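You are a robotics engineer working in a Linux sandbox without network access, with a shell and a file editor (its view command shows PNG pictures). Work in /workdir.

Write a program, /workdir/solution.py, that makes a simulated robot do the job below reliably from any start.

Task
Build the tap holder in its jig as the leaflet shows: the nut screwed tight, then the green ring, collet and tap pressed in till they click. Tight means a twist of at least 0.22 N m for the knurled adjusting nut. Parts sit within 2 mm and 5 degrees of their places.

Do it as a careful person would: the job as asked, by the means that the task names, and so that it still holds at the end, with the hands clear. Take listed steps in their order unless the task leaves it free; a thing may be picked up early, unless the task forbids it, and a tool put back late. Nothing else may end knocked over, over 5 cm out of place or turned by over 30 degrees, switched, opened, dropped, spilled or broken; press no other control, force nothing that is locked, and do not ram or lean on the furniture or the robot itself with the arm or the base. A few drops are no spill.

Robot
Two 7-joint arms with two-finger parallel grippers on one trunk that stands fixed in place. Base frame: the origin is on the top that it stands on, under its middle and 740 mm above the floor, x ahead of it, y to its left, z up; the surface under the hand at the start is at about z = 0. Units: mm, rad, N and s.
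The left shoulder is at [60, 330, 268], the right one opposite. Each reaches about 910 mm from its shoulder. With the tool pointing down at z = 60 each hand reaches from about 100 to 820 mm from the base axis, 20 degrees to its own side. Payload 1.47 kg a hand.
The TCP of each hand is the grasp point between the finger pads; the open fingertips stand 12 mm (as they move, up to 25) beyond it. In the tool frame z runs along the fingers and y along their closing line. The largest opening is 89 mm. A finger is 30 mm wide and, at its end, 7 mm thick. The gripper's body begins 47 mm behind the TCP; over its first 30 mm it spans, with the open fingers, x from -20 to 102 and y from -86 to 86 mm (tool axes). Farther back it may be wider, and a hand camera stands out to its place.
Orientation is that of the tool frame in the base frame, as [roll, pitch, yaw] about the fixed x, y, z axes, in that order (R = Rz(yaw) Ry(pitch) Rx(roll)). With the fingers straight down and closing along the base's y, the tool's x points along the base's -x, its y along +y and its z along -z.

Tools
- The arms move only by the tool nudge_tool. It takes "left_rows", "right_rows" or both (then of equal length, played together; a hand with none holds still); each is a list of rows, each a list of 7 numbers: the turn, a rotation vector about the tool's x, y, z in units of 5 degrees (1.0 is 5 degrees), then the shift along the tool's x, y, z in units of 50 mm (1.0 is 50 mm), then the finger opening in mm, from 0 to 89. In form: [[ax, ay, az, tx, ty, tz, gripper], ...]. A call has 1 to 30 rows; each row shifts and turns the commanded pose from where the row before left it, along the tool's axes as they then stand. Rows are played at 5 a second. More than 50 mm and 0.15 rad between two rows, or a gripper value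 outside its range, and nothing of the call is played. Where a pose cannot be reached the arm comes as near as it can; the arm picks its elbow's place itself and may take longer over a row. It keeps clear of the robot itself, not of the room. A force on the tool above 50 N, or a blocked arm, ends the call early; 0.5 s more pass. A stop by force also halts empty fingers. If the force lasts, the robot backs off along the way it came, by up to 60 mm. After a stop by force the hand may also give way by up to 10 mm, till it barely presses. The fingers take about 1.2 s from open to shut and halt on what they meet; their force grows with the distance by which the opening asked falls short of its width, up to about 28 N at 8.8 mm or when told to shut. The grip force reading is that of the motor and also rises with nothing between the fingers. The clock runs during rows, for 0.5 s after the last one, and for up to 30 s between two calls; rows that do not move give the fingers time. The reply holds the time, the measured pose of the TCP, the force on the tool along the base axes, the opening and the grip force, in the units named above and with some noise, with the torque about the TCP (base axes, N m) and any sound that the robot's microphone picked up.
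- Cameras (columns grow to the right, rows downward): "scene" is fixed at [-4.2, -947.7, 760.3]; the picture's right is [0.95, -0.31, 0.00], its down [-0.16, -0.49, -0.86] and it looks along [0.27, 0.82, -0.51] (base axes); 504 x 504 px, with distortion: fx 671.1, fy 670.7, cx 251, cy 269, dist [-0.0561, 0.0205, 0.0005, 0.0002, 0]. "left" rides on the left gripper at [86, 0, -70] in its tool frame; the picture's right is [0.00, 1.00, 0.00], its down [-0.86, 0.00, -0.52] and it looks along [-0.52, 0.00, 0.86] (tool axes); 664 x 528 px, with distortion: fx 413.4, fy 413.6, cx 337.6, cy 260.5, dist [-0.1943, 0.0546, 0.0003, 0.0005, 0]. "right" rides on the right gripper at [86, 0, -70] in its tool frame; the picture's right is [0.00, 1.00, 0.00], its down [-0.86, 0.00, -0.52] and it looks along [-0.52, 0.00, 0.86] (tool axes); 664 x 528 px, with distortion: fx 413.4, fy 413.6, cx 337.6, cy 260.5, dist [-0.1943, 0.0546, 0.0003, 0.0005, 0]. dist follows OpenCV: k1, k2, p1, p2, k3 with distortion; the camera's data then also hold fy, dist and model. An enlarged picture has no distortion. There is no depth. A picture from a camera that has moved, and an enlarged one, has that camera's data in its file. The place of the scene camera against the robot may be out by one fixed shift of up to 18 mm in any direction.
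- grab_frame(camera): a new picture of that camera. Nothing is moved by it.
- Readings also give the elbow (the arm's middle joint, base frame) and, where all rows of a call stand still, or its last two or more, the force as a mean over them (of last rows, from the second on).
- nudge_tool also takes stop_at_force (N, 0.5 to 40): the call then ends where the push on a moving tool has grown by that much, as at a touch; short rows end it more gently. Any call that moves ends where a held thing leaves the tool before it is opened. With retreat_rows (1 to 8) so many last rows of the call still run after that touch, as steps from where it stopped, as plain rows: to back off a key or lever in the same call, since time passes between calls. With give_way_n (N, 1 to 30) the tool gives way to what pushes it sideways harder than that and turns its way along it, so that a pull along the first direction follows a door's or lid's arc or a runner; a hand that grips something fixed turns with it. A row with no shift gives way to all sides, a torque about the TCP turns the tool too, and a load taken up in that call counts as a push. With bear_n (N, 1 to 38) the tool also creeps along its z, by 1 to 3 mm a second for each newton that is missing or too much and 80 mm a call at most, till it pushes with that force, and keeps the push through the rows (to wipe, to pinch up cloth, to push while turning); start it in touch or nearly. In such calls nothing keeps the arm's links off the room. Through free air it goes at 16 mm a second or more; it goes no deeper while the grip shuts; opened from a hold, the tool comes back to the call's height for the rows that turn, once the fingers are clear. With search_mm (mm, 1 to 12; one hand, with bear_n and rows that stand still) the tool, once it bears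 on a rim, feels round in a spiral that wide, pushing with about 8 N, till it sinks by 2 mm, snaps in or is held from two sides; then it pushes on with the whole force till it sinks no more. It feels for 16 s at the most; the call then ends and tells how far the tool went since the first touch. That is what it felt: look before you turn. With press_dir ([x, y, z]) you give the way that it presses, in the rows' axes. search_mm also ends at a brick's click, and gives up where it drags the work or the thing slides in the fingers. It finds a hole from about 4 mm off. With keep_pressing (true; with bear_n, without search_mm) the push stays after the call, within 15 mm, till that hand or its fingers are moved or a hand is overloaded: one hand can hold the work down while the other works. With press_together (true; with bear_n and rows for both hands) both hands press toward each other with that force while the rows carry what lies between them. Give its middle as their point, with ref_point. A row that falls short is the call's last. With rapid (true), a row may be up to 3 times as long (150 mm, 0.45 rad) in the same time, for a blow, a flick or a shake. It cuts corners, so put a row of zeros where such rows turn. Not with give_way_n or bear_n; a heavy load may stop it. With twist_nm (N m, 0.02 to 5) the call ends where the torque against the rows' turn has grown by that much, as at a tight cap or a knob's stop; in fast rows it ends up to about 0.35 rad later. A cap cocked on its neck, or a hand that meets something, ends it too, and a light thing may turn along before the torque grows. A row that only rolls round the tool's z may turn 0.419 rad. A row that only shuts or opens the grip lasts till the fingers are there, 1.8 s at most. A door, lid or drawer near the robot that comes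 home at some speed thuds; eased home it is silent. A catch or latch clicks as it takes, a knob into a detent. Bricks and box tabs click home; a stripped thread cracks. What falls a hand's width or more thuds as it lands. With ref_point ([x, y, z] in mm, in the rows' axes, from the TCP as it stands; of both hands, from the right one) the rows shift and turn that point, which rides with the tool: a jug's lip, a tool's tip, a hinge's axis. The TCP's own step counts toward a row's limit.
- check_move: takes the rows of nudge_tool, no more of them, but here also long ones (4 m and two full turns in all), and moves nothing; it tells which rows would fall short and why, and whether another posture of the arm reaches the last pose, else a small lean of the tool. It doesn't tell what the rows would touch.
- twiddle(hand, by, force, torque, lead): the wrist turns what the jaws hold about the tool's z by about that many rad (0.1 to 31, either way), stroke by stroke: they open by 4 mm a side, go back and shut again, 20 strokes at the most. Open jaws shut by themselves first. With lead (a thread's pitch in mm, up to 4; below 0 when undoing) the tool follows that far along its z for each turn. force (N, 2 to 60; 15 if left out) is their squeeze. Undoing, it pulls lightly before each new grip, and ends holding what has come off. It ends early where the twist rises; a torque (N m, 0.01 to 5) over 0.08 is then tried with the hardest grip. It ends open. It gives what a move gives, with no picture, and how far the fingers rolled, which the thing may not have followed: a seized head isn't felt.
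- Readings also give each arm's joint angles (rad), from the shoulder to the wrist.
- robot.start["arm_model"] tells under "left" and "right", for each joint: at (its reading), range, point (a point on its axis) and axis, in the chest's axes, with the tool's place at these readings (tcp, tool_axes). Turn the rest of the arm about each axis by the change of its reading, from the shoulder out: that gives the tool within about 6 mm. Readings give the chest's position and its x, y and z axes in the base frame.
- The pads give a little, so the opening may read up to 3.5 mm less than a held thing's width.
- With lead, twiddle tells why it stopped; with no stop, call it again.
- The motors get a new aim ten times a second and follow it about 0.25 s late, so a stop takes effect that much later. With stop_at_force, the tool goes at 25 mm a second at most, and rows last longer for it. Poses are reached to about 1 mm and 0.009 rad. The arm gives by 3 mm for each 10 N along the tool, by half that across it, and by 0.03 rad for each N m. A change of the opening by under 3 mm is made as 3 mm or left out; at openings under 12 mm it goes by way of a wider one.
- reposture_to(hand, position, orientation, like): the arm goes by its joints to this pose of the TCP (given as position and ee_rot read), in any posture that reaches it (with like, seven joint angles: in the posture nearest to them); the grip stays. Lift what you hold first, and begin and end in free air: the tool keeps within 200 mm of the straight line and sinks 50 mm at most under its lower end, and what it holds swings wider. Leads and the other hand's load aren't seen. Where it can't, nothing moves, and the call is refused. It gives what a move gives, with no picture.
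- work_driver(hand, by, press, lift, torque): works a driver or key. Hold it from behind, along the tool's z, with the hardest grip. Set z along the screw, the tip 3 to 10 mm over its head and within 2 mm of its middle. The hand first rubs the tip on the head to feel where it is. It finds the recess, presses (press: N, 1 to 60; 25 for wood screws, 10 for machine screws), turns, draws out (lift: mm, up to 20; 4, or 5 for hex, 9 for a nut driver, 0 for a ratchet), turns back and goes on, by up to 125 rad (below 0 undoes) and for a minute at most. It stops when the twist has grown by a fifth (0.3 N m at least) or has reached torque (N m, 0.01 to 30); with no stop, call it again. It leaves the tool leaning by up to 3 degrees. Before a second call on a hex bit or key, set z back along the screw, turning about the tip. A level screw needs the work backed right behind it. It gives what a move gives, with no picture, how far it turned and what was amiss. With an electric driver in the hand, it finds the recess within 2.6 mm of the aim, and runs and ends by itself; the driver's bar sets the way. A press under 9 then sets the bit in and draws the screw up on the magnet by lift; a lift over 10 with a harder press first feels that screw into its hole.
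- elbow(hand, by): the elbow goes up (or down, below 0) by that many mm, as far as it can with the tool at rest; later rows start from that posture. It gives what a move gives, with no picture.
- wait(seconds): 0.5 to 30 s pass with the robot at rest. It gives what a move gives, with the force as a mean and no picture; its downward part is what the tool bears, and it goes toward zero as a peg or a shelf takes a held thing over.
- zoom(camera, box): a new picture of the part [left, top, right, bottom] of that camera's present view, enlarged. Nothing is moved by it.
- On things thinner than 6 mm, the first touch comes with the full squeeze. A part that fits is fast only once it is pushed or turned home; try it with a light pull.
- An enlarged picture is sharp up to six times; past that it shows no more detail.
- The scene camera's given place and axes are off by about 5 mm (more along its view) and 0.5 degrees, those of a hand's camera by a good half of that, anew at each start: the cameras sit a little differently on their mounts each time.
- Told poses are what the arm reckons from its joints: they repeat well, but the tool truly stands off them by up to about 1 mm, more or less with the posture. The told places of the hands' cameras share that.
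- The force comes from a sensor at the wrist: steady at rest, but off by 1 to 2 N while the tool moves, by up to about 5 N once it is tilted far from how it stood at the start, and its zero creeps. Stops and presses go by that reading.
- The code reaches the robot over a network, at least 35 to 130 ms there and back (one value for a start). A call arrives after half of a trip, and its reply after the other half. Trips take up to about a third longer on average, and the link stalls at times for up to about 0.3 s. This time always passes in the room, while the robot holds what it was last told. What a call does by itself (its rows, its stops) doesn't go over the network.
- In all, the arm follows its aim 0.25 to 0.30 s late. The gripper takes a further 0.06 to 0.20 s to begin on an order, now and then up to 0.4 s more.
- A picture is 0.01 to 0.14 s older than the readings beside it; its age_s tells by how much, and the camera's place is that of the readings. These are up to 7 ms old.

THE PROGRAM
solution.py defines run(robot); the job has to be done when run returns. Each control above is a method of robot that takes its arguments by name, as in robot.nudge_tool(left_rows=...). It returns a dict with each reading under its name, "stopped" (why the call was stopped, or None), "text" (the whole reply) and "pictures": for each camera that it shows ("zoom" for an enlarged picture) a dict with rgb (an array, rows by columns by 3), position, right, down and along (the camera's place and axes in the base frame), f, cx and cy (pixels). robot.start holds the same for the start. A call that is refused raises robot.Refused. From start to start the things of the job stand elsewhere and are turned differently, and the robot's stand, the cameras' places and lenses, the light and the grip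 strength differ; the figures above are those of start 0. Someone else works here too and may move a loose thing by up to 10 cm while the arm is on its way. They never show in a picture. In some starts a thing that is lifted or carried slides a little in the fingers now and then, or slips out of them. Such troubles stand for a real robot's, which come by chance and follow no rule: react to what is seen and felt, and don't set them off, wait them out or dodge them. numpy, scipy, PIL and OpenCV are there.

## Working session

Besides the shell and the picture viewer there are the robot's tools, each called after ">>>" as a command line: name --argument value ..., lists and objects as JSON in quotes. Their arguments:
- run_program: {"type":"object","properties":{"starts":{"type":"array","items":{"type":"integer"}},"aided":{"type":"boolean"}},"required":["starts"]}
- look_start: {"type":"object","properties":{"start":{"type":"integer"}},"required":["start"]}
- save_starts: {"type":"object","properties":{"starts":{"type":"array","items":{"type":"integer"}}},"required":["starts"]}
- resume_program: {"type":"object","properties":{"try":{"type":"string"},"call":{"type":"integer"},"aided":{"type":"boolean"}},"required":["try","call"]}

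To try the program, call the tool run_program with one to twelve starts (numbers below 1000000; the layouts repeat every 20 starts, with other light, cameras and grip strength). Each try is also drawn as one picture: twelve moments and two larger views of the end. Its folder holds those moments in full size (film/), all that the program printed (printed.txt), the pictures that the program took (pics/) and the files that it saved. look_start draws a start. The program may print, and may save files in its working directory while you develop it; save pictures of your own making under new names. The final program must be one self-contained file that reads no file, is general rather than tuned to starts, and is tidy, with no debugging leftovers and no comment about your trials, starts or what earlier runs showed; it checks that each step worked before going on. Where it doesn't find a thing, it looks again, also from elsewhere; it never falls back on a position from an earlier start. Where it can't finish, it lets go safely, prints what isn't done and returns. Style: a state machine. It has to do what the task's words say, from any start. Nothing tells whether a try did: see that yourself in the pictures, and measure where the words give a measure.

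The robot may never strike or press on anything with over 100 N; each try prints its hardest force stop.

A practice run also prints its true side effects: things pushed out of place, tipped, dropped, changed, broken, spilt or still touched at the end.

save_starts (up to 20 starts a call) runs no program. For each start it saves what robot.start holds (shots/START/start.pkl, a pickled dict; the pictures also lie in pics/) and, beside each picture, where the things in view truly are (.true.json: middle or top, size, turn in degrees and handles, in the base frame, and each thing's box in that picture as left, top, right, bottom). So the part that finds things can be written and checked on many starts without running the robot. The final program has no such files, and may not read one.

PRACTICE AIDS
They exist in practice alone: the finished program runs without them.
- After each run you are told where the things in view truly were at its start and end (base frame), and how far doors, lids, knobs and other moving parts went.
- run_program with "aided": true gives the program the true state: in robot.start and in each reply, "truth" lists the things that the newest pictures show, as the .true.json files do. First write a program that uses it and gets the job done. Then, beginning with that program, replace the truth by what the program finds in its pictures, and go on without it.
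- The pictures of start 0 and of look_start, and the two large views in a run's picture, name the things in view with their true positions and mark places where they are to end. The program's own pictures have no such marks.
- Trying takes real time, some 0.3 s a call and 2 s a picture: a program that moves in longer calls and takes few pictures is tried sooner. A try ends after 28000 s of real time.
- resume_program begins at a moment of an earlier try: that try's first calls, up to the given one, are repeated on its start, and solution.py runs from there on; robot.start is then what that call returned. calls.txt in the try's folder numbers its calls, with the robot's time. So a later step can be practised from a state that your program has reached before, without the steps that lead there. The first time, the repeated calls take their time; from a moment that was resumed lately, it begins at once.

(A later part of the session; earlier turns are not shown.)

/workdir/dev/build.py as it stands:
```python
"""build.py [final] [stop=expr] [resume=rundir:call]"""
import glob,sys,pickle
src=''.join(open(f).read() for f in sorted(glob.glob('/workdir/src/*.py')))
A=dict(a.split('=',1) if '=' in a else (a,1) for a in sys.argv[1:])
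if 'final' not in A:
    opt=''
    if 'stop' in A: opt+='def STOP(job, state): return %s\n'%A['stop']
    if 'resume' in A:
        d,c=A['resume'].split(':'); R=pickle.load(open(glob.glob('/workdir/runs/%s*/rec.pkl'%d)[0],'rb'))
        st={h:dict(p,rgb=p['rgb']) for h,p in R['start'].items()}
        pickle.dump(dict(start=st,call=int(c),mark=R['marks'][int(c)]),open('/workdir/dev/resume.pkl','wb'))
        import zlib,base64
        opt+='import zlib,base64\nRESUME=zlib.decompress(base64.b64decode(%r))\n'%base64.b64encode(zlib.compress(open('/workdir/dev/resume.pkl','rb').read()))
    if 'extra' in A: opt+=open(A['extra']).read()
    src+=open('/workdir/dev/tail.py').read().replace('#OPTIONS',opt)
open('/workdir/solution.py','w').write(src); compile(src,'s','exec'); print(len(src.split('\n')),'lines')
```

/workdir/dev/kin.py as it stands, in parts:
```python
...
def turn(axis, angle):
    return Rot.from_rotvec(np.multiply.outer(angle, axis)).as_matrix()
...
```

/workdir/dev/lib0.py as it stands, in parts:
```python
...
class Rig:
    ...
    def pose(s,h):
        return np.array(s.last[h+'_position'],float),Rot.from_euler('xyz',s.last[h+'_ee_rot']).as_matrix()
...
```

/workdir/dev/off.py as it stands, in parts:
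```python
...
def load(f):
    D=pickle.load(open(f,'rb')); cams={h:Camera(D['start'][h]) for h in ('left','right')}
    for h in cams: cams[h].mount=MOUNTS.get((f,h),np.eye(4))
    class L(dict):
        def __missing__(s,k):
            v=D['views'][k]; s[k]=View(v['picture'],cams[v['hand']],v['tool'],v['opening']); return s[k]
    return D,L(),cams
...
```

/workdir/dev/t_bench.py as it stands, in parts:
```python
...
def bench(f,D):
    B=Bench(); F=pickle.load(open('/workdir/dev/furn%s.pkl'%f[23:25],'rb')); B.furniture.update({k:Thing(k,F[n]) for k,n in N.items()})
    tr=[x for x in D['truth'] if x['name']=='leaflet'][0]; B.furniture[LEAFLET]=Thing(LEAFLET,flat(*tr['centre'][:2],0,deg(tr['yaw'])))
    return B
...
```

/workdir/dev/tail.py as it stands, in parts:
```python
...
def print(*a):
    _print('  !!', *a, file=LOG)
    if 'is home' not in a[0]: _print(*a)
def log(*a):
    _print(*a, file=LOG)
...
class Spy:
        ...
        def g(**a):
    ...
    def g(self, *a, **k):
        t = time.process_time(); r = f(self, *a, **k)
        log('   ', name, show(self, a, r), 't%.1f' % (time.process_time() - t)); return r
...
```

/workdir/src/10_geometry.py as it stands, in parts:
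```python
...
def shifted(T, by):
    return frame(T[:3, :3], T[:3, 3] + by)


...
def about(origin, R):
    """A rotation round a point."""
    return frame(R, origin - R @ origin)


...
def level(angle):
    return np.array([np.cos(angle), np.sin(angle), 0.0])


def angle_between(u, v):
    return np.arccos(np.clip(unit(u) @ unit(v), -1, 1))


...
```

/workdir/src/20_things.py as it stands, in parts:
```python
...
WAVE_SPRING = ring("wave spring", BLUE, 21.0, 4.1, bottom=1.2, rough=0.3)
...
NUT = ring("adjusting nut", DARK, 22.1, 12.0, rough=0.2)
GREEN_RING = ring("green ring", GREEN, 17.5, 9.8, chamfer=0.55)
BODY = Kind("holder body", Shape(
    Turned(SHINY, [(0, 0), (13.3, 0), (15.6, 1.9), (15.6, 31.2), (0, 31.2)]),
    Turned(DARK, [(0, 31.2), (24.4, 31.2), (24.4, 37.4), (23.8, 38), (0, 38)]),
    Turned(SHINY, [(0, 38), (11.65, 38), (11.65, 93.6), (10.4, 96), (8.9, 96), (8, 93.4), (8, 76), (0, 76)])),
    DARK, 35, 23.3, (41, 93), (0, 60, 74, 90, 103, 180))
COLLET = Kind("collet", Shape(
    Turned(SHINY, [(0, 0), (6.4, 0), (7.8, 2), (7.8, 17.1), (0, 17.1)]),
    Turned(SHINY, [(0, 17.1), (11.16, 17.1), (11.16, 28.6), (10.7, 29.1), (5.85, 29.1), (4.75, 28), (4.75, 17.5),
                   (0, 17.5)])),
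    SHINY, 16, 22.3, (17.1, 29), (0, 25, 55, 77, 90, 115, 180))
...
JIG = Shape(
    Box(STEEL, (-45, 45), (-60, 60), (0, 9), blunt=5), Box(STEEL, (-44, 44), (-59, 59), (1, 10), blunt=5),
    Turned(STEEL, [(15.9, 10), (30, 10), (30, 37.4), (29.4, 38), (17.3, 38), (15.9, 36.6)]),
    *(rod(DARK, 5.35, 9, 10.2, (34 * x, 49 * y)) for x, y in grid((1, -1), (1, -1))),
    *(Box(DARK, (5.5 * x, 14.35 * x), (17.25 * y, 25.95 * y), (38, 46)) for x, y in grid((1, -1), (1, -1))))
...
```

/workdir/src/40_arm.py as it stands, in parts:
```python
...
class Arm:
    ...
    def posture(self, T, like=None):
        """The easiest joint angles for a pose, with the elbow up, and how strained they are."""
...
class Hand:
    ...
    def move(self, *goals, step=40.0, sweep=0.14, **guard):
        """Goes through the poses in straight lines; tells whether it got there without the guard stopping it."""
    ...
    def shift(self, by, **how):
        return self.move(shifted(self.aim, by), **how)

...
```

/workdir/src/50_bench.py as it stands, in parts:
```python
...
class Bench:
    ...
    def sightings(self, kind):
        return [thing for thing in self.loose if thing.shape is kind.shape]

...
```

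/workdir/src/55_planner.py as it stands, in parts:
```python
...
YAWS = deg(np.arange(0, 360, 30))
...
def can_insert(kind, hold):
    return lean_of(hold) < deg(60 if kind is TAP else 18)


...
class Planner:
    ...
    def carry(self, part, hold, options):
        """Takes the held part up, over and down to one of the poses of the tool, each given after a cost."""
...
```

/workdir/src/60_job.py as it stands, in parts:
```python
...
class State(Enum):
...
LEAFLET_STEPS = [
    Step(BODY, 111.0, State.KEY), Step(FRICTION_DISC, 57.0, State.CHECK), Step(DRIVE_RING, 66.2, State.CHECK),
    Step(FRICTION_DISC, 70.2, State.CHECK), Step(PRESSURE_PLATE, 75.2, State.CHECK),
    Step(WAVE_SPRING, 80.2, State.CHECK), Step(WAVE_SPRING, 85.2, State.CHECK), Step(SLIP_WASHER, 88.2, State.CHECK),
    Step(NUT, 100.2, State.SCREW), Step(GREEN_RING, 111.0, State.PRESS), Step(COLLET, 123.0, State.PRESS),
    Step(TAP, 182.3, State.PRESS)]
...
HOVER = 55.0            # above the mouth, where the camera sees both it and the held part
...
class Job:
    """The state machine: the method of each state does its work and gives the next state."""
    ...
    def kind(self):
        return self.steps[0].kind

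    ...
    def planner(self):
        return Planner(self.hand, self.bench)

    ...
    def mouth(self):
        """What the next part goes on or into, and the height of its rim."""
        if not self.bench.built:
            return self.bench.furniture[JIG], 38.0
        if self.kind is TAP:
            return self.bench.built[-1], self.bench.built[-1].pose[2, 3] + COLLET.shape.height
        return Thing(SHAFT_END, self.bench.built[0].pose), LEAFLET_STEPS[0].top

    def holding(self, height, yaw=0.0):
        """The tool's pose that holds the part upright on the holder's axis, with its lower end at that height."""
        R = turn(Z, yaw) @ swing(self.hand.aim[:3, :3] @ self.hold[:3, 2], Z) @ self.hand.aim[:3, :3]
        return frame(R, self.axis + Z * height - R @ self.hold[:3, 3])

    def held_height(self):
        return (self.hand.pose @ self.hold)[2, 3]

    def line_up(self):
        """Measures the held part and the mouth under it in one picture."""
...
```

```bash
cd /workdir && for s in 42 43 44 46; do grep -B7 -A0 "didn't go in" runs/023_start$s/log.txt | grep -v "look " | sed -e 's/stopped in row \([0-9]*\) ([a-z]* hand): the force.*/STOP\1/' -e "s/{'stop_at_force': \([0-9.]*\)}/f\1/" -e 's/ Tz -\?0\.0[0-4]\?\b//' -e 's/\[ */[/g' -e 's/  */ /g' -e 's/ nudge//' -e 's/ [0-9]*s \([lr]\) / \1 /' | grep -v "carry\|^--\|^==" | cut -c1-130; done
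```

```text
 hold [9.97 -0.02 23.04] [-0.2 0. -0.98] was [10.35 0. 22.18] [-0.21 0. -0.98] [0.74 0.71 0.2 0.16 0.21]
 mouth size26 [299.8 -99.5 63. ] ax[0. -0. 1.] (0.78 0.94) [0.78 0.77 0.77 0.4 0.4 ]
 #142 l n4 [296.2 -97. 140.3] r[-0.1 -11.7 150.1] w44.1 F [0.4 -0.1 0.4] q7 0.5 
 #143 l n8 [296. -97.6 131.9] r[-0. -11.7 150.1] w44.1 F [-0.2 0.2 -0.1] q7 0.5 f8.0 STOP8
 #144 l n3 [296. -97.4 131.4] r[-0. -11.8 150.1] w44.1 F [-1.7 2. 5.4] q7 0.5 f8.0 
 OFF [0. 0.2 3.1] q [0.65 0.33 0.41 1.92 -0.03 1.1 0.55] "ht_elbow: [2.1, -291.0, 556.9]\nleft joints allow a turn about the tool'
 !! the friction disc didn't go in
 hold [0.17 -0.4 22.13] [0.03 0. -1. ] was [0.35 0. 21.85] [0. 0. -1.] [0.84 0.8 0.49 0.34 0.4 ]
 mouth size26 [300.5 -100.3 63. ] ax[-0. -0. 1.] (0.71 0.83) [0.71 0.48 0.71 0.42 0.33]
 #330 l n4 [299. -101.6 137.4] r[0.2 1.2 -169.9] w42.0 F [0.9 -0.7 -0.2] q7 1.3 
 #331 l n8 [299.7 -101.4 130.3] r[0.1 1.2 -169.9] w42.0 F [0.1 -0.1 -0.6] q7 1.3 f8.0 STOP8
 #332 l n4 [299.8 -101.6 130.4] r[0.2 1.2 -169.9] w42.0 F [-0.3 0.1 -0.2] q7 1.3 f8.0 STOP4
 !! the wave spring didn't go in
 hold [-0.38 -0.12 22.25] [0.03 -0. -1. ] was [-0.34 0. 22.16] [0. 0. -1.] [0.8 0.76 0.59 0.49 0.35]
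 mouth size26 [349.6 49.8 63. ] ax[0. -0. 1.] (0.77 0.83) [0.77 0.5 0.77 0.44 0.77]
 #302 l n4 [349.8 49.5 138. ] r[-0.1 1.6 -140.1] w41.4 F [0.6 0.3 0.2] q7 1.5 
 #303 l n8 [349.7 48.9 130.6] r[-0.2 1.6 -140.1] w41.4 F [0.3 0.7 0.2] q7 1.5 f8.0 STOP8
 #304 l n4 [349.8 48.9 130.7] r[-0.2 1.6 -140.1] w41.4 F [0.2 0.8 0.4] q7 1.5 f8.0 STOP4
 !! the wave spring didn't go in
 hold [-0.74 0.29 27.59] [0.01 -0. -1. ] was [-0.37 0. 27.09] [0. 0. -1.] [0.81 0.75 0.39 0.32 0.23]
 mouth size26 [349.7 49.5 63. ] ax[0. 0. 1.] (0.74 0.97) [0.74 0.4 0.74 0.46 0.3 ]
 #469 l n4 [349.8 49. 142.4] r[-0.2 0.4 40.1] w34.8 F [1.5 0.3 -0.3] q7 -1.7 
 #470 l n8 [350.1 49.1 135.4] r[-0.1 0.4 40.1] w34.8 F [1.2 0.6 0.3] q7 -1.7 f8.0 STOP8
 #471 l n4 [350.2 49.1 135.4] r[-0.1 0.4 40.1] w34.8 F [1.1 0.5 0.3] q7 -1.7 f8.0 STOP4
 !! the green ring didn't go in
 hold [-1.29 -0.5 21.56] [0.01 -0. -1. ] was [0. 0. 21.38] [0. 0. -1.] [0.83 0.78 0.2 0.4 0.2 ]
 mouth size26 [349.7 0.1 62.9] ax[0. 0. 1.] (0.74 0.87) [0.74 0.74 0.74 0.38 0.37]
 #252 l n4 [350.9 -1.2 136.9] r[-0.1 0.5 -160.1] w44.2 F [-0.1 -0.5 0.3] q7 1.2 
 #253 l n8 [350.4 -0.5 129.6] r[-0.1 0.5 -160. ] w44.2 F [-0.7 0.1 0.6] q7 1.2 f8.0 STOP8
 #254 l n4 [350.5 -0.5 129.6] r[-0.1 0.5 -160. ] w44.2 F [-0.7 -0.2 0.9] q7 1.2 f8.0 STOP4
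 !! the friction disc didn't go in
 hold [-0.2 0.15 21.28] [0.01 0. -1. ] was [0.43 0. 20.78] [0. 0. -1.] [0.68 0.62 0.39 0.25 0.26]
 mouth size26 [349.6 -0.7 63. ] ax[-0. -0. 1.] (0.80 0.78) [0.79 0.53 0.8 0.49 0.42]
 #453 r n4 [350.5 -0.2 136.1] r[-0. 0.4 179.9] w43.5 F [-0.1 0.3 -0.9] q7 0.9 
 #454 r n8 [349.4 -0.5 128.3] r[0.1 0.4 179.9] w43.5 F [0.2 0.2 -1.3] q7 0.9 f8.0 STOP8
 #455 r n3 [349.5 -0.3 128.1] r[-0. 0.4 179.9] w43.5 F [0.2 0.3 -1.4] q7 0.9 f8.0 STOP3
 !! the adjusting nut didn't go in
 hold [-0.33 0.01 21.19] [0.03 0. -1. ] was [-0.2 0.15 21.28] [0.01 0. -1. ] [0.68 0.62 0.31 0.26 0.22]
 mouth size26 [349.6 -0.6 63. ] ax[-0. 0. 1.] (0.79 0.88) [0.78 0.56 0.79 0.51 0.44]
 #458 r n4 [349.6 -0.7 136.2] r[0.2 1.4 179.9] w43.5 F [-0.2 0.2 -1.2] q7 0.9 
 #459 r n8 [349.9 -0.4 129.1] r[0. 1.3 180. ] w43.5 F [0.1 0.3 -1.2] q7 0.9 f8.0 STOP8
 #460 r n4 [350.3 -0.4 128.2] r[0. 1.3 180. ] w43.5 F [-0.1 -0.1 -0.1] q7 0.9 f8.0 STOP4
 #461 r n3 [350.3 -0.3 128.2] r[-0.1 1.2 180. ] w43.5 F [-2.5 -0.6 5.7] q7 0.9 f8.0 
 OFF [0. 0.1 4. ] q [0.74 0.03 0.12 2.32 -0.03 0.78 0.87] "t_elbow: [101.0, -284.0, 559.0]\nright joints allow a turn about the to
 !! the adjusting nut didn't go in
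 hold [-1.17 0.23 20.96] [0.09 -0. -1. ] was [-1.17 -0.05 20.82] [0.09 -0. -1. ] [0.7 0.62 0.24 0.17 0.33]
 mouth size26 [349.1 -0.8 62.8] ax[-0. 0. 1.] (0.75 0.84) [0.74 0.5 0.75 0.51 0.49]
 #466 r n4 [349.3 -0.4 136.4] r[-0. 5.3 179.9] w43.5 F [-0.1 0.4 -1.1] q7 1.0 
 #467 r n8 [349.5 -0.2 128.7] r[0.1 5.2 180. ] w43.5 F [-0.7 0.5 -1. ] q7 1.0 f8.0 STOP8
 #468 r n3 [349.7 -0.2 128.6] r[-0.1 5.1 179.9] w43.5 F [-2.9 0.4 5. ] Tz -0.05 q7 1.0 f8.0 
 OFF [0.2 0. 4.2] q [0.73 0. 0.15 2.36 -0.1 0.72 0.95] "t_elbow: [94.8, -289.2, 560.9]\nright joints allow a turn about the tool's
 !! the adjusting nut didn't go in
 hold [-0.34 -0.32 21.9 ] [0.03 -0. -1. ] was [0.01 0. 22.29] [0. 0. -1.] [0.82 0.77 0.73 0.4 0.41]
 mouth size26 [351.4 0.2 63. ] ax[-0. 0. 1.] (0.83 0.84) [0.83 0.45 0.83 0.52 0.82]
 #312 l n4 [351.8 0.4 137. ] r[-0.1 1.7 30. ] w41.5 F [0. 0. -0.3] q7 -1.8 
 #313 l n8 [351.7 0.2 130.9] r[-0.1 1.7 30. ] w41.5 F [-0.4 -0.1 -0.5] q7 -1.8 f8.0 STOP8
 #314 l n4 [351.6 0.2 130.6] r[-0.1 1.7 30. ] w41.5 F [-0.4 -0.1 -0.8] q7 -1.8 f8.0 STOP4
 !! the wave spring didn't go in
 hold [-1.19 0.27 21.27] [-0. -0. -1.] was [-0.08 0. 20.84] [0. 0. -1.] [0.76 0.7 0.35 0.33 0.36]
 mouth size26 [350. -0.7 63. ] ax[-0. 0. 1.] (0.80 0.81) [0.57 0.52 0.8 0.49 0.8 ]
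 #447 r n4 [351.1 1.1 136.6] r[-0.1 0.1 -120.1] w43.2 F [-0.2 0.2 -1.2] q7 -0.2 
 #448 r n8 [350.9 0.9 130.3] r[-0.1 0.1 -120.1] w43.2 F [-0.7 -0.5 -0.2] q7 -0.2 f8.0 STOP8
 #449 r n4 [350.9 0.8 130.2] r[-0.1 0.1 -120.1] w43.2 F [-1. -0.4 -0.3] q7 -0.2 f8.0 STOP4
 !! the adjusting nut didn't go in
 hold [-0.66 0.38 26.91] [0.01 0. -1. ] was [-0.15 0. 26.58] [0. 0. -1.] [0.89 0.82 0.25 0.84 0.4 ]
 mouth size26 [349.8 -0.3 63. ] ax[0. -0. 1.] (0.79 0.94) [0.79 0.49 0.79 0.5 0.79]
 #493 r n4 [350.9 0.3 142.1] r[0.2 0.5 170. ] w34.8 F [-0.4 0. -0.7] q7 1.0 
 #494 r n8 [350.3 0.7 135.7] r[0.3 0.5 170. ] w34.8 F [-0.5 -0.7 0. ] q7 1.0 f8.0 STOP8
 #495 r n4 [350.4 0.3 135.2] r[0.3 0.5 170. ] w34.8 F [-0.2 -0.2 -0.5] q7 1.0 f8.0 STOP4
 !! the green ring didn't go in
```

```bash
cd /workdir && cat > dev/t.py <<'EOF'
import pickle,glob,numpy as np
np.set_printoptions(precision=2,suppress=True,linewidth=200)
rows=[]
for f in sorted(glob.glob('/workdir/runs/023*/rec.pkl')):
    try: R=pickle.load(open(f,'rb'))
    except Exception as e: print(f,e); continue
    O=R['offs']
    for a,b in zip(O,O[1:]):
        if a[0]!=b[0]: continue
        mv=b[2][:3,3]-a[3][:3,3]; off=b[3][:3,3]-b[2][:3,3]
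        if np.linalg.norm(off)<3: rows.append((*mv,*off,b[6],b[7],b[5]=='nudge_tool',*(a[3][:3,3]-a[2][:3,3])))
A=np.array(rows,float); d=np.linalg.norm(A[:,:3],axis=1)
def st(n,m): print(n,m.sum(),'mean',A[m,3:6].mean(0),'sd',A[m,3:6].std(0),'p95 xy %.2f'%np.percentile(np.hypot(*A[m,3:5].T),95),'corr prev',np.array([np.corrcoef(A[m,3+i],A[m,9+i])[0,1] for i in range(3)]))
st('repos',A[:,8]==0); st('still',(A[:,8]==1)&(d<2)); st('down fast',(A[:,8]==1)&(A[:,2]<-20)&(A[:,7]==0)); st('down guarded',(A[:,8]==1)&(A[:,2]<-3)&(A[:,7]==1)); st('up',(A[:,8]==1)&(A[:,2]>20))
EOF
python3 dev/t.py
```

```text
repos 447 mean [ 0.03  0.02 -0.02] sd [0.48 0.4  0.33] p95 xy 1.18 corr prev [ 0.06 -0.14  0.02]
still 322 mean [-0.05  0.01  0.07] sd [0.4  0.39 0.34] p95 xy 1.03 corr prev [0.74 0.69 0.5 ]
down fast 468 mean [-0.02 -0.02 -0.04] sd [0.38 0.37 0.38] p95 xy 0.94 corr prev [0.32 0.27 0.21]
down guarded 336 mean [0.04 0.03 0.11] sd [0.37 0.37 0.57] p95 xy 0.97 corr prev [0.62 0.61 0.39]
up 594 mean [-0.15  0.02  0.15] sd [0.43 0.41 0.4 ] p95 xy 1.11 corr prev [ 0.01 -0.08  0.04]
```

```bash
cd /workdir && cat > dev/x_ins.py <<'EOF'
_check = Job.check
def check(self):
    r = _check(self)
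    if len(self.steps) == 11:
        j = self.bench.furniture[JIG].centre; g = self.bench.sightings(GREEN_RING)[0].centre
        k = NUT if j[1] < -25 else WAVE_SPRING if j[1] > 25 else COLLET if g[1] < -215 else GREEN_RING
        if k is COLLET and False: k = NUT
        self.steps = [s for s in LEAFLET_STEPS if s.kind is k][:1]
    return r
Job.check = check
_insert = Job.insert
def insert(self):
    if self.kind is BODY: return _insert(self)
    hand, (mouth, rim) = self.hand, self.mouth()
    self.axis = mouth.pose[:3, 3] * (1, 1, 0)
    opts = [(abs(q[6]), T) for T in [self.holding(rim + HOVER, yaw) for yaw in YAWS] for q in [hand.arm.posture(T)[0]] if q is not None]
    self.planner.carry(self.kind.shape, self.hold, opts)
    for aside in (1, 0), (0, 1), (-1, 0), (0, -1), (.7, .7):
        for name, twist, dither, step, how in (('A', 0, 0, 1.5, {}), ('B', .07, 0, 1, {}), ('C', 0, 0, 1, dict(give_way_n=2)), ('D', 0, .9, .7, {}), ('E', .07, 0, 1, dict(give_way_n=2))):
            self.line_up(); before = self.hold
            start = shifted(self.holding(rim + 3), hand.aim[:3, :2] @ aside * 1.3)
            n = int(11 / step); start = about(self.axis + start[:3, :2] @ aside * 1.3, turn(Z, twist * n / 2)) @ start
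            hand.move(start, step=15.0); c = (start @ self.hold)[:3, 3]
            goals = [shifted(about(c, turn(Z, -twist * i)) @ start, -Z * step * i + dither * level(i * 1.05) * (i < n)) for i in range(1, n + 1)]
            ok = hand.move(*goals, stop_at_force=14, **how); h = self.held_height(); f = self.robot.last[hand.name + '_wrist_force']
            off = (hand.pose @ self.hold)[:3, 3] - self.axis; tilt = np.degrees(angle_between((hand.pose @ self.hold)[:3, 2], Z))
            hand.shift(Z * 14, step=4.0); hand.move(about(self.axis, turn(Z, twist * n / 2)) @ self.holding(rim + HOVER), step=15.0)
            log('>>', self.kind.name, aside, name, ok, 'depth %.1f' % (rim - h), np.round(f, 1), 'off', off[:2].round(1), 'tilt %.1f' % tilt, 'hold', before[:3, 3].round(1), before[0, 2].round(2))
            if not can_insert(self.kind, self.hold): return State.END
    return State.END
Job.insert = insert
EOF
python3 dev/build.py extra=dev/x_ins.py stop="job.tries>4"
```

```text
1855 lines
```

>>> run_program --starts '[41,43,44,46]' --aided true

```text
start 41: the program ran to its end; ended at 421 s after 266 calls; force stops 0; side effects: cl nut is still touched; picture: runs/024_start41/film.png
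truly, at the start (base frame, mm): holder body middle [217.0, -25.0, 48.0], turned -139.0 degrees; friction disc middle [329.0, 234.0, 22.0], turned -79.0 degrees; drive ring middle [269.0, 145.0, 25.0], turned -79.0 degrees; friction disc middle [254.0, 219.0, 22.0], turned -79.0 degrees; pressure plate middle [327.0, -231.0, 23.0], turned -89.0 degrees; wave spring middle [343.0, 159.0, 23.0], turned -79.0 degrees; wave spring middle [328.0, -307.0, 23.0], turned -89.0 degrees; slip washer middle [358.0, 85.0, 22.0], turned -79.0 degrees; knurled adjusting nut middle [326.0, -156.0, 26.0], turned -89.0 degrees; size ring middle [352.0, -403.0, 5.0], turned -80.0 degrees; machine tap middle [404.0, -306.0, 53.0], turned -89.0 degrees; leaflet middle [616.0, -5.0, 133.0], turned -90.0 degrees; ring board middle [306.0, 152.0, 13.0], turned -79.0 degrees; tap box middle [670.0, -470.0, 11.0], turned -86.0 degrees; fittings board middle [365.0, -231.0, 16.0], turned -89.0 degrees; tap box middle [715.0, -480.0, 11.0], turned -93.0 degrees
truly, at the end (base frame, mm): holder body middle [351.0, -50.0, 63.0], turned 90.0 degrees; friction disc middle [329.0, 234.0, 22.0], turned -79.0 degrees; drive ring middle [269.0, 145.0, 25.0], turned -79.0 degrees; friction disc middle [254.0, 219.0, 22.0], turned -79.0 degrees; pressure plate middle [327.0, -231.0, 23.0], turned -89.0 degrees; wave spring middle [343.0, 159.0, 23.0], turned -79.0 degrees; wave spring middle [328.0, -307.0, 23.0], turned -89.0 degrees; slip washer middle [358.0, 85.0, 22.0], turned -79.0 degrees; knurled adjusting nut middle [350.0, -50.0, 173.0], turned -93.0 degrees; size ring middle [352.0, -403.0, 5.0], turned -80.0 degrees; tap collet middle [204.0, -352.0, 11.0], turned 116.0 degrees; machine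 tap middle [404.0, -306.0, 53.0], turned -89.0 degrees; fittings board middle [365.0, -231.0, 16.0], turned -89.0 degrees; ring board middle [306.0, 152.0, 13.0], turned -79.0 degrees; leaflet middle [616.0, -5.0, 133.0], turned -90.0 degrees

start 43: the program ran to its end; ended at 262 s after 168 calls; force stops 0; side effects: cl spring1 is still touched; picture: runs/024_start43/film.png
truly, at the start (base frame, mm): holder body middle [168.0, 168.0, 48.0], turned -26.0 degrees; friction disc middle [431.0, 375.0, 22.0], turned -90.0 degrees; drive ring middle [355.0, 299.0, 25.0], turned -90.0 degrees; friction disc middle [355.0, 375.0, 22.0], turned -90.0 degrees; pressure plate middle [231.0, -191.0, 23.0], turned -75.0 degrees; wave spring middle [431.0, 299.0, 23.0], turned -90.0 degrees; wave spring middle [251.0, -264.0, 23.0], turned -75.0 degrees; slip washer middle [430.0, 223.0, 22.0], turned -90.0 degrees; knurled adjusting nut middle [212.0, -117.0, 26.0], turned -75.0 degrees; size ring middle [227.0, 47.0, 5.0], turned -85.0 degrees; tap collet middle [256.0, -72.0, 21.0], turned 151.0 degrees; machine tap middle [324.0, -245.0, 53.0], turned -75.0 degrees; fittings board middle [268.0, -181.0, 16.0], turned -75.0 degrees; leaflet middle [635.0, 170.0, 133.0], turned -77.0 degrees
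truly, at the end (base frame, mm): holder body middle [350.0, 50.0, 63.0], turned -90.0 degrees; friction disc middle [431.0, 375.0, 22.0], turned -90.0 degrees; drive ring middle [355.0, 299.0, 25.0], turned -90.0 degrees; friction disc middle [355.0, 375.0, 22.0], turned -90.0 degrees; pressure plate middle [231.0, -191.0, 23.0], turned -75.0 degrees; wave spring middle [351.0, 50.0, 169.0], turned -150.0 degrees; wave spring middle [251.0, -264.0, 23.0], turned -75.0 degrees; slip washer middle [430.0, 223.0, 22.0], turned -90.0 degrees; knurled adjusting nut middle [212.0, -117.0, 26.0], turned -75.0 degrees; size ring middle [227.0, 47.0, 5.0], turned -85.0 degrees; tap collet middle [256.0, -72.0, 21.0], turned 151.0 degrees; machine tap middle [324.0, -245.0, 53.0], turned -75.0 degrees; fittings board middle [268.0, -181.0, 16.0], turned -75.0 degrees; ring board middle [393.0, 299.0, 13.0], turned -90.0 degrees; leaflet middle [635.0, 170.0, 133.0], turned -77.0 degrees

start 44: the program ran to its end; ended at 247 s after 158 calls; force stops 0; side effects: none; picture: runs/024_start44/film.png
truly, at the start (base frame, mm): holder body middle [202.0, 169.0, 48.0], turned -51.0 degrees; friction disc middle [423.0, 257.0, 22.0], turned -88.0 degrees; drive ring middle [350.0, 179.0, 25.0], turned -88.0 degrees; friction disc middle [347.0, 254.0, 22.0], turned -88.0 degrees; pressure plate middle [302.0, -215.0, 23.0], turned -90.0 degrees; wave spring middle [426.0, 181.0, 23.0], turned -88.0 degrees; wave spring middle [302.0, -291.0, 23.0], turned -90.0 degrees; slip washer middle [429.0, 105.0, 22.0], turned -88.0 degrees; knurled adjusting nut middle [302.0, -139.0, 26.0], turned -90.0 degrees; size ring middle [486.0, -238.0, 5.0], turned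 75.0 degrees; tap collet middle [233.0, -242.0, 11.0], turned -27.0 degrees; machine tap middle [378.0, -291.0, 53.0], turned -90.0 degrees; fittings board middle [340.0, -215.0, 16.0], turned -90.0 degrees; ring board middle [388.0, 180.0, 13.0], turned -88.0 degrees; leaflet middle [610.0, 63.0, 133.0], turned -84.0 degrees; tap box middle [670.0, -420.0, 11.0], turned -86.0 degrees
truly, at the end (base frame, mm): holder body middle [350.0, -1.0, 63.0], turned -90.0 degrees; friction disc middle [423.0, 257.0, 22.0], turned -88.0 degrees; drive ring middle [350.0, 179.0, 25.0], turned -88.0 degrees; friction disc middle [347.0, 254.0, 22.0], turned -88.0 degrees; pressure plate middle [302.0, -215.0, 23.0], turned -90.0 degrees; wave spring middle [426.0, 181.0, 23.0], turned -88.0 degrees; wave spring middle [302.0, -291.0, 23.0], turned -90.0 degrees; slip washer middle [429.0, 105.0, 22.0], turned -88.0 degrees; knurled adjusting nut middle [302.0, -139.0, 26.0], turned -90.0 degrees; size ring middle [486.0, -238.0, 5.0], turned 75.0 degrees; tap collet middle [330.0, -434.0, 15.0], turned 0.0 degrees; machine tap middle [378.0, -291.0, 53.0], turned -90.0 degrees; fittings board middle [340.0, -215.0, 16.0], turned -90.0 degrees; tap box middle [670.0, -420.0, 11.0], turned -86.0 degrees; tap box middle [715.0, -430.0, 11.0], turned -93.0 degrees
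set_down: the arm fell short
recover: the arm fell short
recover: the arm fell short
recover: the arm fell short

start 46: the program ran to its end; ended at 242 s after 163 calls; force stops 0; side effects: cl size is still touched; picture: runs/024_start46/film.png
truly, at the start (base frame, mm): holder body middle [398.0, 121.0, 48.0], turned -120.0 degrees; friction disc middle [278.0, 205.0, 22.0], turned -110.0 degrees; drive ring middle [180.0, 160.0, 25.0], turned -110.0 degrees; friction disc middle [206.0, 231.0, 22.0], turned -110.0 degrees; pressure plate middle [208.0, -203.0, 23.0], turned -88.0 degrees; wave spring middle [252.0, 134.0, 23.0], turned -110.0 degrees; wave spring middle [211.0, -279.0, 23.0], turned -88.0 degrees; slip washer middle [226.0, 62.0, 22.0], turned -110.0 degrees; knurled adjusting nut middle [205.0, -127.0, 26.0], turned -88.0 degrees; size ring middle [447.0, -195.0, 5.0], turned 46.0 degrees; tap collet middle [263.0, -45.0, 11.0], turned -118.0 degrees; machine tap middle [287.0, -276.0, 53.0], turned -88.0 degrees; leaflet middle [642.0, 107.0, 133.0], turned -99.0 degrees; ring board middle [216.0, 147.0, 13.0], turned -110.0 degrees; fittings board middle [246.0, -201.0, 16.0], turned -88.0 degrees
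truly, at the end (base frame, mm): holder body middle [350.0, 0.0, 63.0], turned -90.0 degrees; friction disc middle [278.0, 205.0, 22.0], turned -110.0 degrees; drive ring middle [180.0, 160.0, 25.0], turned -110.0 degrees; friction disc middle [206.0, 231.0, 22.0], turned -110.0 degrees; wave spring middle [252.0, 134.0, 23.0], turned -110.0 degrees; slip washer middle [226.0, 62.0, 22.0], turned -110.0 degrees; knurled adjusting nut middle [205.0, -127.0, 26.0], turned -88.0 degrees; size ring middle [351.0, 1.0, 170.0], turned 134.0 degrees; tap collet middle [263.0, -45.0, 11.0], turned -118.0 degrees; ring board middle [216.0, 147.0, 13.0], turned -110.0 degrees; fittings board middle [246.0, -201.0, 16.0], turned -88.0 degrees; leaflet middle [642.0, 107.0, 133.0], turned -99.0 degrees
```

```bash
cd /workdir; ls runs | tail -20; grep -h ">>" runs/024_start4*/log.txt; for s in 41 43 44 46; do echo == $s; tail -5 runs/024_start$s/log.txt; done
```

```text
018_start41
019_start41
020_start41
020_start43
020_start44
020_start46
021_start43
022_start41
023_start40
023_start42
023_start43
023_start44
023_start46
023_start47
023_start53
023_start54
024_start41
024_start43
024_start44
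024_start46
>> adjusting nut (1, 0) A True depth 2.9 [-4.2 -2.5  8.6] off [1.1 1. ] tilt 0.1 hold [-0.6  0.5 22. ] 0.0
>> adjusting nut (1, 0) B True depth 8.0 [-2.3 -0.7 -0.1] off [1.1 0.6] tilt 0.3 hold [-1.2 -0.1 21.7] 0.01
>> adjusting nut (1, 0) C True depth 2.4 [-4.4 -3.1  9.1] off [0.5 0.7] tilt 0.0 hold [-1.3  0.5 21.1] 0.06
>> adjusting nut (1, 0) D True depth 3.1 [-4.2 -2.6  9. ] off [1.1 0.5] tilt 0.5 hold [-1.5  0.  21.6] 0.07
>> adjusting nut (1, 0) E True depth 8.3 [-1.7  0.3 -0.6] off [-0.1  0.6] tilt 0.1 hold [-1.2 -0.4 20.7] 0.08
>> adjusting nut (0, 1) A True depth 2.9 [-2.3 -1.8  7.7] off [ 0.1 -0.9] tilt 0.2 hold [-1.6 -0.2 21. ] 0.12
>> adjusting nut (0, 1) B True depth 7.9 [-1.6  0.8 -1.2] off [ 0.9 -0.4] tilt 0.2 hold [-1.3 -0.1 20.9] 0.12
>> adjusting nut (0, 1) C True depth 2.5 [-3.5 -2.3  9.8] off [ 1.2 -0.2] tilt 0.4 hold [-1.5 -0.1 20.7] 0.14
>> adjusting nut (0, 1) D True depth 7.3 [-1.8  1.1 -0.3] off [ 0.3 -0.5] tilt 0.2 hold [-1.4 -0.1 20.6] 0.15
>> adjusting nut (0, 1) E True depth 7.9 [-2.  -0.1 -0.7] off [ 0.6 -0.2] tilt 0.1 hold [-0.8  0.3 20.5] 0.15
>> adjusting nut (-1, 0) A True depth 8.0 [-0.9  0.2 -0.8] off [-0.7  0.4] tilt 0.1 hold [-1.1  0.2 20.5] 0.15
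>> adjusting nut (-1, 0) B True depth 7.8 [-1.   0.2 -1. ] off [-0.8 -0.1] tilt 0.1 hold [-1.   0.1 20.6] 0.12
>> adjusting nut (-1, 0) C True depth 7.5 [-1.   0.3 -0.8] off [-0.5 -0.1] tilt 0.1 hold [-1.   0.3 20.6] 0.11
>> adjusting nut (-1, 0) D True depth 6.5 [-0.6  0.6 -0.5] off [-0.9  0.4] tilt 0.1 hold [-0.8 -0.2 20.3] 0.11
>> adjusting nut (-1, 0) E True depth 7.8 [-0.2  0.8 -0.6] off [-0.  0.] tilt 0.2 hold [-1.1  0.2 21. ] 0.05
>> adjusting nut (0, -1) A True depth 0.7 [-4.3 -2.9 11.8] off [1.2 3.4] tilt 0.3 hold [-2.1  0.3 20.8] 0.02
>> adjusting nut (0, -1) B True depth 7.8 [-0.2  0.2 -0.9] off [-1.1  0.1] tilt 0.4 hold [-1.9  0.3 20.7] 0.03
>> adjusting nut (0, -1) C True depth 7.7 [-0.7  0.2 -0.8] off [-0.8  0.3] tilt 0.4 hold [-2.7  0.1 20.5] 0.03
>> adjusting nut (0, -1) D True depth 7.2 [ 0.  -0.6 -0.7] off [-1.2  0.8] tilt 0.3 hold [-2.3  0.2 20.7] 0.04
>> adjusting nut (0, -1) E True depth 8.1 [-0.3  0.5 -1.2] off [-1.6  0.6] tilt 0.3 hold [-2.6 -0.5 21. ] 0.04
>> adjusting nut (0.7, 0.7) A True depth 7.4 [-1.1  0.3 -0.9] off [ 0.2 -0.3] tilt 0.3 hold [-2.2  0.3 20.7] 0.04
>> adjusting nut (0.7, 0.7) B True depth 7.9 [-0.8  0.6 -0.9] off [-0.2  0. ] tilt 0.2 hold [-2.4  0.1 20.8] 0.03
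>> adjusting nut (0.7, 0.7) C True depth 3.2 [-5.4 -3.6 11. ] off [-0.2 -0. ] tilt 0.3 hold [-2.4 -0.1 20.7] 0.04
>> adjusting nut (0.7, 0.7) D False depth 2.0 [-1.9  0.5  0.2] off [ 1.2 -0.5] tilt 0.5 hold [-2.3 -0.2 20.3] 0.04
>> adjusting nut (0.7, 0.7) E True depth 8.1 [-1.6  0.8 -0.7] off [ 1.2 -0.4] tilt 0.3 hold [-2.5 -0.2 20.8] 0.04
>> wave spring (1, 0) A True depth 8.0 [0.  0.7 0.3] off [ 0.6 -0.6] tilt 0.2 hold [-0.6 -0.3 22. ] 0.02
>> wave spring (1, 0) B True depth 8.8 [-0.9  0.9 -0.1] off [1.7 0.1] tilt 0.4 hold [-0.8 -0.1 21.8] 0.03
>> wave spring (1, 0) C True depth 8.6 [-0.8  0.7 -0.3] off [ 1.9 -0.6] tilt 0.2 hold [-0.5 -0.2 21.8] 0.05
>> wave spring (1, 0) D True depth 5.8 [-2.2  2.   5.7] off [ 1.8 -0.5] tilt 0.2 hold [-0.4  0.1 21.7] 0.08
>> wave spring (1, 0) E True depth 8.7 [-0.2 -0.6 -0.1] off [1.5 0.3] tilt 0.3 hold [-0.9 -0.2 20.7] 0.36
>> green ring (1, 0) A True depth 4.9 [-1.8 -2.3  7.4] off [1.  1.4] tilt 0.1 hold [-0.9  0.5 25.9] 0.01
>> green ring (1, 0) B True depth 5.4 [-2.2 -1.1  5.4] off [1.7 0.7] tilt 0.2 hold [-2.   0.8 25.8] 0.2
>> green ring (1, 0) C True depth 7.8 [-0.8 -0.7  5.2] off [ 0.1 -0. ] tilt 0.3 hold [-2.8  0.3 23.8] 0.45
== 41
    #264 418s r nudge n11 [352.7 -50.6 123.8] r[  -0.6    2.5 -172.1] w43.0 F [-1.6  0.8 -0.7] Tz 0.0 q7 0.6 {'stop_at_force': 14, 'give_way_n': 2}  
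    #265 420s r nudge n4 [352.7 -50.5 138.2] r[  -0.6    2.5 -172. ] w43.0 F [-1.   0.2 -1. ] Tz 0.0 q7 0.6   
    #266 421s r nudge n4 [350.8 -49.8 187.1] r[  -0.4    2.6 -150.2] w43.0 F [-0.9  0.9 -1.2] Tz -0.01 q7 0.2   
>> adjusting nut (0.7, 0.7) E True depth 8.1 [-1.6  0.8 -0.7] off [ 1.2 -0.4] tilt 0.3 hold [-2.5 -0.2 20.8] 0.04
mounts [(array([-3.07,  1.43,  0.23]), array([ 0.05,  0.37, -0.04])), (array([ 1.18, -2.51,  0.02]), array([-0.05,  0.15,  0.04]))]
== 43
    #166 259s l nudge n11 [346.5  54.5 122. ] r[  0.1  21.  137.8] w41.4 F [-0.2 -0.6 -0.1] Tz 0.01 q7 0.0 {'stop_at_force': 14, 'give_way_n': 2}  
    #167 261s l nudge n4 [346.6  54.4 136.8] r[  0.1  21.1 137.9] w41.4 F [ 0.2 -0.8 -0.2] Tz 0.02 q7 0.0   
    #168 262s l nudge n4 [344.3  52.7 186.2] r[ -0.1  21.3 160.1] w41.4 F [ 0.5 -0.4 -0.3] Tz 0.02 q7 0.6   
>> wave spring (1, 0) E True depth 8.7 [-0.2 -0.6 -0.1] off [1.5 0.3] tilt 0.3 hold [-0.9 -0.2 20.7] 0.36
mounts [(array([-1.11, -0.97,  2.58]), array([ 0.01, -0.41, -0.12])), (array([ 4.02, -1.25, -2.28]), array([ 0.01, -0.06,  0.1 ]))]
== 44
    #157 246s r nudge n5 [ 367.5 -433.5   76.1] r[ 0.2 54.   0.3] w36.5 F [-0.3  0.6 -0.4] Tz 0.08 q7 -0.1   
      OFF [ -1.6  -0.3 -41.3] q [ 2.87 -1.05 -3.03  1.38  2.91 -1.66 -0.07] "ulder); short by 11.0 mm and 0.0 rad)\nright joints allow a turn about the tool's z of: [3.142, -2.967]\nchest position: [0.1, 0.1, 268.0]\nchest axes: [[1.0, 0.0, 0.0], [0.0, 1.0, 0.0], [0.0, 0.0, 1.0]]"
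  !! recover: the arm fell short
== RECOVER collet call 157 clock 246 tries 5 real 272 cpu 41
mounts [(array([-0.65,  2.27, -3.29]), array([ 0.18, -0.18,  0.  ])), (array([ 2.9 ,  2.4 , -1.35]), array([-0.08, -0.15,  0.01]))]
== 46
    #162 241s r nudge n4 [343.9  -6.1 137.9] r[   0.7   26.6 -129.7] w34.8 F [ 0.   0.2 -0.1] Tz -0.01 q7 -0.3   
      OFF [-1.5 -1.6 -1.8] q [ 0.52 -0.2   0.39  2.73  0.32  0.14 -0.26] 
    #163 242s r nudge n4 [345.2  -5.4 188. ] r[   0.2   26.9 -130. ] w34.8 F [-0.1  0.3  0.1] Tz -0.02 q7 -0.3   
>> green ring (1, 0) C True depth 7.8 [-0.8 -0.7  5.2] off [ 0.1 -0. ] tilt 0.3 hold [-2.8  0.3 23.8] 0.45
mounts [(array([-0.66, -1.82,  2.41]), array([ 0.12, -0.03, -0.02])), (array([ 0.39, -0.4 ,  3.18]), array([ 0.04, -0.02, -0.07]))]
```

```bash
cd /workdir; wc -l src/*; cat dev/x_ins.py; cat dev/build.py
```

```text
   14 src/00_head.py
  223 src/10_geometry.py
   90 src/20_things.py
  331 src/30_vision.py
  211 src/40_arm.py
  149 src/50_bench.py
  207 src/55_planner.py
  469 src/60_job.py
 1694 total
_check = Job.check
def check(self):
    r = _check(self)
    if len(self.steps) == 11:
        j = self.bench.furniture[JIG].centre; g = self.bench.sightings(GREEN_RING)[0].centre
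        k = NUT if j[1] < -25 else WAVE_SPRING if j[1] > 25 else COLLET if g[1] < -215 else GREEN_RING
        if k is COLLET and False: k = NUT
        self.steps = [s for s in LEAFLET_STEPS if s.kind is k][:1]
    return r
Job.check = check
_insert = Job.insert
def insert(self):
    if self.kind is BODY: return _insert(self)
    hand, (mouth, rim) = self.hand, self.mouth()
    self.axis = mouth.pose[:3, 3] * (1, 1, 0)
    opts = [(abs(q[6]), T) for T in [self.holding(rim + HOVER, yaw) for yaw in YAWS] for q in [hand.arm.posture(T)[0]] if q is not None]
    self.planner.carry(self.kind.shape, self.hold, opts)
    for aside in (1, 0), (0, 1), (-1, 0), (0, -1), (.7, .7):
        for name, twist, dither, step, how in (('A', 0, 0, 1.5, {}), ('B', .07, 0, 1, {}), ('C', 0, 0, 1, dict(give_way_n=2)), ('D', 0, .9, .7, {}), ('E', .07, 0, 1, dict(give_way_n=2))):
            self.line_up(); before = self.hold
            start = shifted(self.holding(rim + 3), hand.aim[:3, :2] @ aside * 1.3)
            n = int(11 / step); start = about(self.axis + start[:3, :2] @ aside * 1.3, turn(Z, twist * n / 2)) @ start
            hand.move(start, step=15.0); c = (start @ self.hold)[:3, 3]
            goals = [shifted(about(c, turn(Z, -twist * i)) @ start, -Z * step * i + dither * level(i * 1.05) * (i < n)) for i in range(1, n + 1)]
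            ok = hand.move(*goals, stop_at_force=14, **how); h = self.held_height(); f = self.robot.last[hand.name + '_wrist_force']
            off = (hand.pose @ self.hold)[:3, 3] - self.axis; tilt = np.degrees(angle_between((hand.pose @ self.hold)[:3, 2], Z))
            hand.shift(Z * 14, step=4.0); hand.move(about(self.axis, turn(Z, twist * n / 2)) @ self.holding(rim + HOVER), step=15.0)
            log('>>', self.kind.name, aside, name, ok, 'depth %.1f' % (rim - h), np.round(f, 1), 'off', off[:2].round(1), 'tilt %.1f' % tilt, 'hold', before[:3, 3].round(1), before[0, 2].round(2))
            if not can_insert(self.kind, self.hold): return State.END
    return State.END
Job.insert = insert
"""build.py [final] [stop=expr] [resume=rundir:call]"""
import glob,sys,pickle
src=''.join(open(f).read() for f in sorted(glob.glob('/workdir/src/*.py')))
A=dict(a.split('=',1) if '=' in a else (a,1) for a in sys.argv[1:])
if 'final' not in A:
    opt=''
    if 'stop' in A: opt+='def STOP(job, state): return %s\n'%A['stop']
    if 'resume' in A:
        d,c=A['resume'].split(':'); R=pickle.load(open(glob.glob('/workdir/runs/%s*/rec.pkl'%d)[0],'rb'))
        st={h:dict(p,rgb=p['rgb']) for h,p in R['start'].items()}
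        pickle.dump(dict(start=st,call=int(c),mark=R['marks'][int(c)]),open('/workdir/dev/resume.pkl','wb'))
        import zlib,base64
        opt+='import zlib,base64\nRESUME=zlib.decompress(base64.b64decode(%r))\n'%base64.b64encode(zlib.compress(open('/workdir/dev/resume.pkl','rb').read()))
    if 'extra' in A: opt+=open(A['extra']).read()
    src+=open('/workdir/dev/tail.py').read().replace('#OPTIONS',opt)
open('/workdir/solution.py','w').write(src); compile(src,'s','exec'); print(len(src.split('\n')),'lines')
```

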